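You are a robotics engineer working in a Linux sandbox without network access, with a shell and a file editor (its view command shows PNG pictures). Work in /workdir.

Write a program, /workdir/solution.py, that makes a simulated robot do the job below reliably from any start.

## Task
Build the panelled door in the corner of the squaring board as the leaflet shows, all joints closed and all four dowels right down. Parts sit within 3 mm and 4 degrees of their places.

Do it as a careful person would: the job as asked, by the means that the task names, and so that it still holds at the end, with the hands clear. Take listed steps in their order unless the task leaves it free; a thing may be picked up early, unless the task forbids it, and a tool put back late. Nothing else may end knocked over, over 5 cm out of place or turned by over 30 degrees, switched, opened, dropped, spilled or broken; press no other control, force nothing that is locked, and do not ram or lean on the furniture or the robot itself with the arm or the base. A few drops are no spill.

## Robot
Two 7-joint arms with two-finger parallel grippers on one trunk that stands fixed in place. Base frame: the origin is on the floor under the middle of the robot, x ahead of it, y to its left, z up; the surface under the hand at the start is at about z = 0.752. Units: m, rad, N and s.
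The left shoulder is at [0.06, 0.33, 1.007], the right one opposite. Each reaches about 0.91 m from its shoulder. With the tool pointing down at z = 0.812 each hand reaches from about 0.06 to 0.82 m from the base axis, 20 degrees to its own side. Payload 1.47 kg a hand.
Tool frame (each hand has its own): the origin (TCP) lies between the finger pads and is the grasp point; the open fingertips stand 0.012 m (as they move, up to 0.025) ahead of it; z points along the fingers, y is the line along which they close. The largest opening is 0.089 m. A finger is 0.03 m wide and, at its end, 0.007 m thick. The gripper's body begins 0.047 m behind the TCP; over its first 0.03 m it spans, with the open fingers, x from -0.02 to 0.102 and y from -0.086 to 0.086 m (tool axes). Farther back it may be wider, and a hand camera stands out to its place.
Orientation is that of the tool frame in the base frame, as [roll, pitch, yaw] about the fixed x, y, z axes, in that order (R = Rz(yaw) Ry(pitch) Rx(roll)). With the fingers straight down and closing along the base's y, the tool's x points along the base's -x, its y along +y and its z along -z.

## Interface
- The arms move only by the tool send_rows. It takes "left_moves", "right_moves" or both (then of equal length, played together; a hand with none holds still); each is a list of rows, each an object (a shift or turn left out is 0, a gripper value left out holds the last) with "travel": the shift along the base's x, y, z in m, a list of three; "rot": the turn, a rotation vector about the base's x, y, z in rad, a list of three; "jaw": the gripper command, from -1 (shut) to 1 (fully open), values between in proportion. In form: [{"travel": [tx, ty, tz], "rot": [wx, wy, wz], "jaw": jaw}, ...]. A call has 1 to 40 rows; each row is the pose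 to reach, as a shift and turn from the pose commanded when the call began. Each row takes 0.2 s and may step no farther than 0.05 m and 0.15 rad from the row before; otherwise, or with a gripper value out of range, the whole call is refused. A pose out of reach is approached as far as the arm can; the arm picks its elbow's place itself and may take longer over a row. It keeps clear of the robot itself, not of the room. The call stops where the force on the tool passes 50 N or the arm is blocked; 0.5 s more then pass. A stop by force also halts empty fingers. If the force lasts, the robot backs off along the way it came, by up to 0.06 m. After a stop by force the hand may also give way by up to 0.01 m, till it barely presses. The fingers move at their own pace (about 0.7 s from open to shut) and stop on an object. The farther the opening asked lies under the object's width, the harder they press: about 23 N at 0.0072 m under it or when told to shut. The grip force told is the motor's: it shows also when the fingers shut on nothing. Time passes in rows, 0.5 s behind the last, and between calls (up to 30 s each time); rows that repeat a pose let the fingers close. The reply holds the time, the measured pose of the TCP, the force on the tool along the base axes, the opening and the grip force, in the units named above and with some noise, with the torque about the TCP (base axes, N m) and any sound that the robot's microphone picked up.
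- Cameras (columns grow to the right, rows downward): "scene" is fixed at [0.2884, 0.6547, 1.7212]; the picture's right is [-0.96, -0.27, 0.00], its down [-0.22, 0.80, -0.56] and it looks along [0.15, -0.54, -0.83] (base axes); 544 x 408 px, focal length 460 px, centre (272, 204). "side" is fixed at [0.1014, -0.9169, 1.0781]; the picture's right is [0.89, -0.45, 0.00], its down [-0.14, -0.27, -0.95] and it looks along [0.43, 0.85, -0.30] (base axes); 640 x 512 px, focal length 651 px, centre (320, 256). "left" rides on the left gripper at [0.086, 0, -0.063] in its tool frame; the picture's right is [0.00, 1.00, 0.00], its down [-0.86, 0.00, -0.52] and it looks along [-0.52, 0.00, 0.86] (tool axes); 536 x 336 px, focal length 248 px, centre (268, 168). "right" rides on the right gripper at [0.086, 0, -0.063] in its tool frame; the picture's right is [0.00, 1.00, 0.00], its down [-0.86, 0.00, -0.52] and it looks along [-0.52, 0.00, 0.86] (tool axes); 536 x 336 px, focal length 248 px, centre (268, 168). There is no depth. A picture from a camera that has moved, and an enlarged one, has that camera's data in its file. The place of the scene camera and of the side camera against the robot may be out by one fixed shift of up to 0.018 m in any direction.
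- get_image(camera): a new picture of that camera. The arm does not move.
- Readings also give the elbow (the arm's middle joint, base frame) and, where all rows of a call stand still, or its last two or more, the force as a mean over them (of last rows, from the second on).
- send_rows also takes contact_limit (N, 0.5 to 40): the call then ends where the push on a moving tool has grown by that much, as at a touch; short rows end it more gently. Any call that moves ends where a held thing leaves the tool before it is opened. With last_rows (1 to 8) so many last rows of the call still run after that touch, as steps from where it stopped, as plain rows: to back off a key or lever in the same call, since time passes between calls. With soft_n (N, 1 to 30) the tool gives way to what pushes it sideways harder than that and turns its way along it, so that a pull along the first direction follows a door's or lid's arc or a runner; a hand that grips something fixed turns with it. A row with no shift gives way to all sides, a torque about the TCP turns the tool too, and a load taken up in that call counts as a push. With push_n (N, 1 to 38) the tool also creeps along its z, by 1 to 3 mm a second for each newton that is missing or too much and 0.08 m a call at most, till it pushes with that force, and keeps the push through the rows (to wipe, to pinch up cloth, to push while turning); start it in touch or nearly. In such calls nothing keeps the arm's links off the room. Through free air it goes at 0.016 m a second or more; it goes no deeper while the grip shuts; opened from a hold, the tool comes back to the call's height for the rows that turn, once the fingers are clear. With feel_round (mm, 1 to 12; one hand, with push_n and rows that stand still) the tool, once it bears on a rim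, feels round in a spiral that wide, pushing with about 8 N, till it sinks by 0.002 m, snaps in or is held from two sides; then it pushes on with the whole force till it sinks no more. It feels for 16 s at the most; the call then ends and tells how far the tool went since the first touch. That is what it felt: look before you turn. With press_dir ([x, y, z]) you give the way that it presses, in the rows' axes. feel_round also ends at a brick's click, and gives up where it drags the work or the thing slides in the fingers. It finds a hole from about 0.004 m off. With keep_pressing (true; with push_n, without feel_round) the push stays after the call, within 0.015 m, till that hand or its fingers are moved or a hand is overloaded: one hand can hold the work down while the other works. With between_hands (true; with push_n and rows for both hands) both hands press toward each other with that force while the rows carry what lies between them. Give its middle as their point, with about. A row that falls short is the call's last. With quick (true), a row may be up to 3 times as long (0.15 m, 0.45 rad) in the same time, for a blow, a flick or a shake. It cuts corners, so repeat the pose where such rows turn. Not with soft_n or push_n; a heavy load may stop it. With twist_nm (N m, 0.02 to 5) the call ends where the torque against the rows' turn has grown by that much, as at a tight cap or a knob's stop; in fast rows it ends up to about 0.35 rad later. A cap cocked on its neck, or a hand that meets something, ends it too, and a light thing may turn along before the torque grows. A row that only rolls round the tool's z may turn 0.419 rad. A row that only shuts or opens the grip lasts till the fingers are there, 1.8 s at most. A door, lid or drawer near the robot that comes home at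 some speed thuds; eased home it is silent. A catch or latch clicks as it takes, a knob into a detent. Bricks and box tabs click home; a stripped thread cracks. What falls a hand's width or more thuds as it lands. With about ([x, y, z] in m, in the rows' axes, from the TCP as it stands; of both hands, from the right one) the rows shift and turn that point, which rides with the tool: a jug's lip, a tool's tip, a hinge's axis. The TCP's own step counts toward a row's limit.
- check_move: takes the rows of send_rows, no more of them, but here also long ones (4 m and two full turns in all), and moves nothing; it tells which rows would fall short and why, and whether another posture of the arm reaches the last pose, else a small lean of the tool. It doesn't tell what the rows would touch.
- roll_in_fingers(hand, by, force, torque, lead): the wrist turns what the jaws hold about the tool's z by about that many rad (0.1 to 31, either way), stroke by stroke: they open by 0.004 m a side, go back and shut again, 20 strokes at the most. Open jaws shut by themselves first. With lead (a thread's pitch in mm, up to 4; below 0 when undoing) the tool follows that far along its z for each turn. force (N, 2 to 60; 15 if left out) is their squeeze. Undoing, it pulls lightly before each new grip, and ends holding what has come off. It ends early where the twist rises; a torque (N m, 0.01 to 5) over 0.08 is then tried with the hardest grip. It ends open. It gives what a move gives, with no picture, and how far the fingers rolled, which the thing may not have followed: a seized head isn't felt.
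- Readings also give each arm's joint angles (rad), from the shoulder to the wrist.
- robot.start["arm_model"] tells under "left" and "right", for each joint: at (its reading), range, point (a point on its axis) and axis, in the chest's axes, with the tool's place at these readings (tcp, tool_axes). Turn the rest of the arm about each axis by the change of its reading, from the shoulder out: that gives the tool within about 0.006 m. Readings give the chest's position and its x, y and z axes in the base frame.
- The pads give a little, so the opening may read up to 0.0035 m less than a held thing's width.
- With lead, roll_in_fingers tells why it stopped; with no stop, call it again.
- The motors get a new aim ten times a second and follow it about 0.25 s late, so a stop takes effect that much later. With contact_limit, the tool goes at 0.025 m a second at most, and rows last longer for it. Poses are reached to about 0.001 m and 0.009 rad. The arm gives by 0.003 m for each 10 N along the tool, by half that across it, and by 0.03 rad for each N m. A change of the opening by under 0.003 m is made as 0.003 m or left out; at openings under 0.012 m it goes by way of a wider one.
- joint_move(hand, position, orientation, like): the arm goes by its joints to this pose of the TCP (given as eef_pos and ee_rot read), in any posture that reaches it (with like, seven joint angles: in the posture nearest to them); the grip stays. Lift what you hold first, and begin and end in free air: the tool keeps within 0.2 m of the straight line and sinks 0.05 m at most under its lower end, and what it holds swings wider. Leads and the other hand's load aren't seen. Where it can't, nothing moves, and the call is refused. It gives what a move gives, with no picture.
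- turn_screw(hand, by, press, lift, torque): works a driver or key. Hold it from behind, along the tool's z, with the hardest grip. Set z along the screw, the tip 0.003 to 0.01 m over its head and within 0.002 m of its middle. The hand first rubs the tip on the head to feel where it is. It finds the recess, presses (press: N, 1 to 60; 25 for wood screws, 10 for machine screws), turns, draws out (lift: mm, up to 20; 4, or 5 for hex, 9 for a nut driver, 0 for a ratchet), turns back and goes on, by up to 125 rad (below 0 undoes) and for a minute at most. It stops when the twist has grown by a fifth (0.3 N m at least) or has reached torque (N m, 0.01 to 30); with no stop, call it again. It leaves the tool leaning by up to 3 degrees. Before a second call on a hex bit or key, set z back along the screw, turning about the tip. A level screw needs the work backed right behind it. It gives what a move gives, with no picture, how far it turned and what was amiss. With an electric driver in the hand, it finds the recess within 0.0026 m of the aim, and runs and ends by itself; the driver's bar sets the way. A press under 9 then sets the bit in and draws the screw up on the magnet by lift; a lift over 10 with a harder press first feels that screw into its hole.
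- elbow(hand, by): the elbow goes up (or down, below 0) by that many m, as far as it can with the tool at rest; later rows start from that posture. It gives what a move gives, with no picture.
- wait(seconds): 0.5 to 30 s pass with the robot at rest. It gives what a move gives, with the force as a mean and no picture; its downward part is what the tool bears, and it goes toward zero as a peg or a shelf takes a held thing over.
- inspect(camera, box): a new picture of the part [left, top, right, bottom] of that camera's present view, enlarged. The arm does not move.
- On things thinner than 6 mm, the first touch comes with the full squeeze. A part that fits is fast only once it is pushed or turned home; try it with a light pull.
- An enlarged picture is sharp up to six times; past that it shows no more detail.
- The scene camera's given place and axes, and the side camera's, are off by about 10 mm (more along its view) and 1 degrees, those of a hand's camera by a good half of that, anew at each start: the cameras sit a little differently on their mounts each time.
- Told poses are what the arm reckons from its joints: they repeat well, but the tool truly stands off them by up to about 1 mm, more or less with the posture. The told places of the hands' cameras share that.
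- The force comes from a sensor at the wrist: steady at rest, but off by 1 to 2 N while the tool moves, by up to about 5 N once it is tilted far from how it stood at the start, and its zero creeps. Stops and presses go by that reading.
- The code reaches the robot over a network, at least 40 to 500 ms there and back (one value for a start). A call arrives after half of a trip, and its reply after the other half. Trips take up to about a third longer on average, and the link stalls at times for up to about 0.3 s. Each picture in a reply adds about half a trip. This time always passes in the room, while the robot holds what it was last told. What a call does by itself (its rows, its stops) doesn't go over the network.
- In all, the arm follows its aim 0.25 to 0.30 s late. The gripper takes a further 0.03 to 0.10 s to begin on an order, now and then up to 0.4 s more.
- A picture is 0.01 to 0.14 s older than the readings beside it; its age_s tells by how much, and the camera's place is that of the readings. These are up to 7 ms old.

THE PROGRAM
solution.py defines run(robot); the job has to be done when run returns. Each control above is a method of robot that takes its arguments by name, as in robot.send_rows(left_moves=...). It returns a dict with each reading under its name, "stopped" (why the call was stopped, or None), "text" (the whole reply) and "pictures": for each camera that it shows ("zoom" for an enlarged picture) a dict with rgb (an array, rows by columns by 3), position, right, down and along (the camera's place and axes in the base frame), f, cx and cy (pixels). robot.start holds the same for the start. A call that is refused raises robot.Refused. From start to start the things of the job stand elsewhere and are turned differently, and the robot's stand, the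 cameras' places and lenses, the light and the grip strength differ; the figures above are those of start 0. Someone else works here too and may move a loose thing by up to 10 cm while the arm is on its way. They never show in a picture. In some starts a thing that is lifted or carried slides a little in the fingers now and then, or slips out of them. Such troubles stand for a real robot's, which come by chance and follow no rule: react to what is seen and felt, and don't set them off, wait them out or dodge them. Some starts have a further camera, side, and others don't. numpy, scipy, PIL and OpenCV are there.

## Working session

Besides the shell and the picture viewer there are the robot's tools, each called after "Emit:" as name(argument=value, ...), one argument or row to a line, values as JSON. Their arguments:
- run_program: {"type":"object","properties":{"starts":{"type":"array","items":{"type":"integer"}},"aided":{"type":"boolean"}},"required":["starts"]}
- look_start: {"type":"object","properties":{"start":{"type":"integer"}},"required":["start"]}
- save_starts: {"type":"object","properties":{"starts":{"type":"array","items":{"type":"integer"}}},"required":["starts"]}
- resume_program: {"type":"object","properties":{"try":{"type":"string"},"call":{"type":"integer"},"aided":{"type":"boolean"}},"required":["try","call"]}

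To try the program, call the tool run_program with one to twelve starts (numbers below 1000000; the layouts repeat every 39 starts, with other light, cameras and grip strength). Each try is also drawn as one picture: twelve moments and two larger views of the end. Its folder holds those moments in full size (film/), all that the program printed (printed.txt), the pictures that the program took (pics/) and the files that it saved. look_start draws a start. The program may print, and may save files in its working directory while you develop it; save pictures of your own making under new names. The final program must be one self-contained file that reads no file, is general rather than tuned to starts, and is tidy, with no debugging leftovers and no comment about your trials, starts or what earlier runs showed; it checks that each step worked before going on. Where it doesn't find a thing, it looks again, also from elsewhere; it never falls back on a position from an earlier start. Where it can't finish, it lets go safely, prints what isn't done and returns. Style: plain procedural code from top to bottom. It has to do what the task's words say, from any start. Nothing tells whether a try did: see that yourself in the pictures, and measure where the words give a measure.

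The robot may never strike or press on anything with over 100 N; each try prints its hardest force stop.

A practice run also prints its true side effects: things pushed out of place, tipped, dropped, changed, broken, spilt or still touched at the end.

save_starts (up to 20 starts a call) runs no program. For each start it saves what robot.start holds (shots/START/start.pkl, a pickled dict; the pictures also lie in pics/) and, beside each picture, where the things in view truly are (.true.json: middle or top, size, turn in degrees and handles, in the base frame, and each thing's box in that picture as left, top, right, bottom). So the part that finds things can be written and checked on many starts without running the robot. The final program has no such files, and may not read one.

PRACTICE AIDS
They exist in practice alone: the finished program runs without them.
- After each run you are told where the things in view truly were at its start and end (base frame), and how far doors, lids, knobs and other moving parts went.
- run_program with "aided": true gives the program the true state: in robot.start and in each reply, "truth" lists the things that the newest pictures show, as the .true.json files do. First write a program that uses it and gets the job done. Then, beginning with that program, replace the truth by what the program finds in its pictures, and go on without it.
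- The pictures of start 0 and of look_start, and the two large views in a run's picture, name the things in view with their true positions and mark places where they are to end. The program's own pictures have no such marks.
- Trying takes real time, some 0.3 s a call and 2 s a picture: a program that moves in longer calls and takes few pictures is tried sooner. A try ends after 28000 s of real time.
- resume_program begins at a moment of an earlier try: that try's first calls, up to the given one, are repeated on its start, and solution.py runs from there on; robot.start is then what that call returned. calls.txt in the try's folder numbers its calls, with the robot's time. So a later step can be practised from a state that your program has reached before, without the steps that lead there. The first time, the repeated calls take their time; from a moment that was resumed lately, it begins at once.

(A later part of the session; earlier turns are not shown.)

View /tmp/ev041.png

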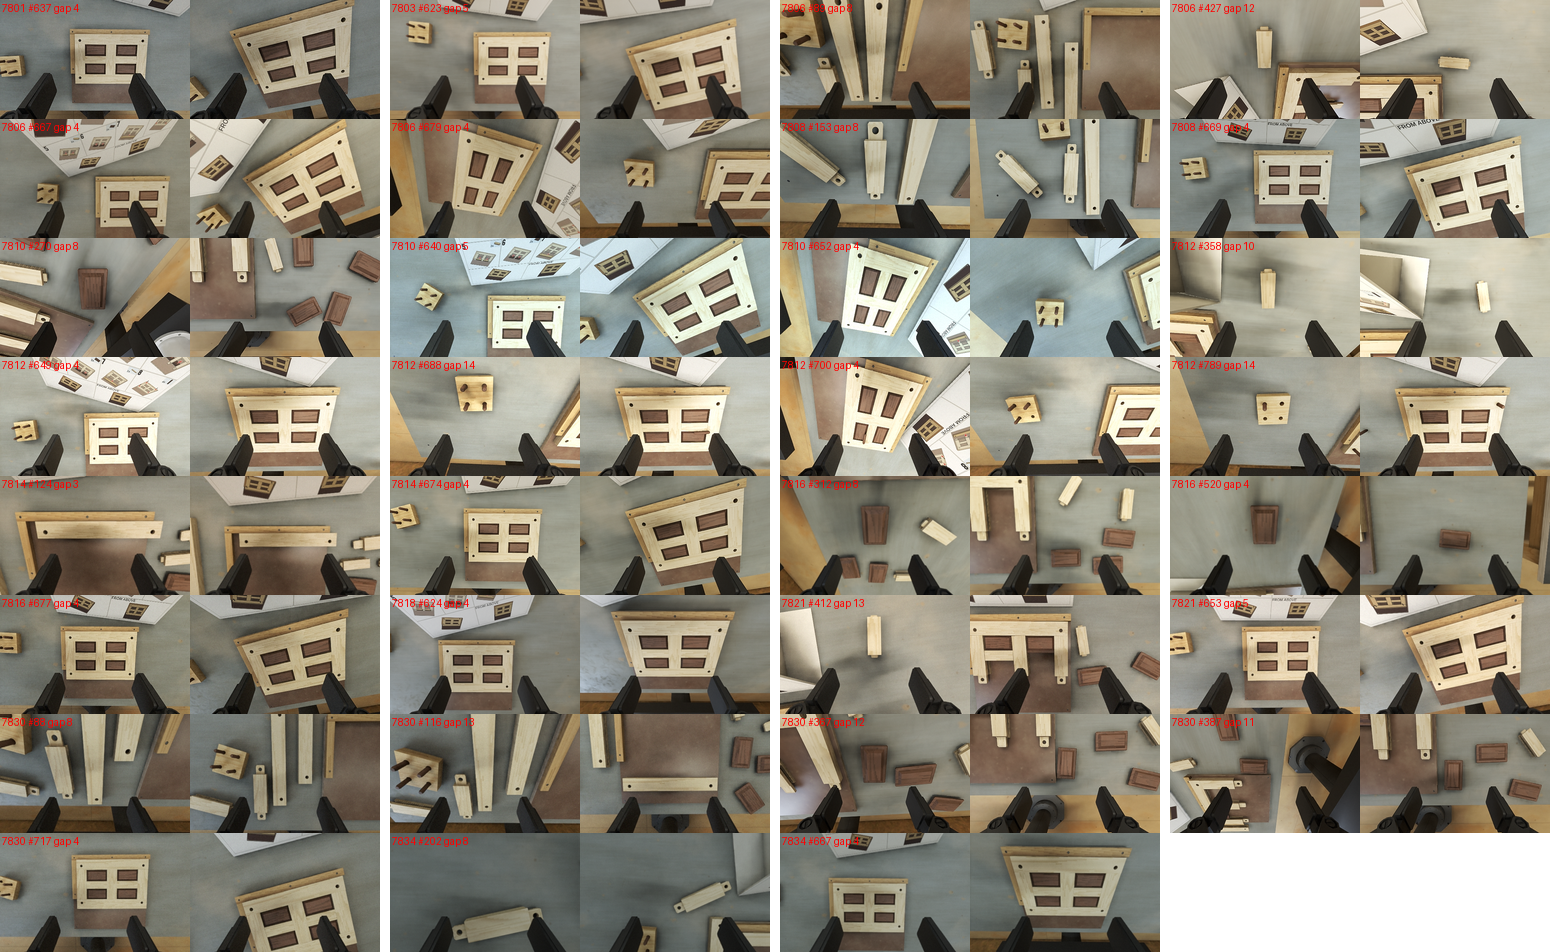

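```bash
cd /workdir && cmp solution.py dev/v041.py && cmp solution.py runs/041_start7834/solution.py && echo "final file = tested file"; grep -nE "open\(|pickle|truth|aided|DEV|TODO|start [0-9]" solution.py; grep -n "print(\|^import\|^from" solution.py; head -12 solution.py
```

```text
final file = tested file
8:import functools
9:import itertools
11:import cv2
12:import numpy as np
13:from scipy.ndimage import gaussian_filter, gaussian_filter1d, map_coordinates
14:from scipy.spatial.transform import Rotation
1583:            print(f"At the end {thing['slot']} was not seen in its place.")
1616:        print(f"Stopped: {trouble}. Not done: {', '.join(open_slots()) or 'the last check'}.")
"""Build the panelled door in the corner of the squaring board.

Poses are 4 x 4 matrices in the base frame (m, rad). A hand's frame lies at its TCP, with z up along the
hand and x toward its camera. A part's frame lies in the middle of its underside, with x along it and the
groove of a stile or end rail toward -y. The board's frame lies in the corner between its fences, with
x ("u") toward the robot and y ("v") to the right.
"""
import functools
import itertools

import cv2
import numpy as np
```

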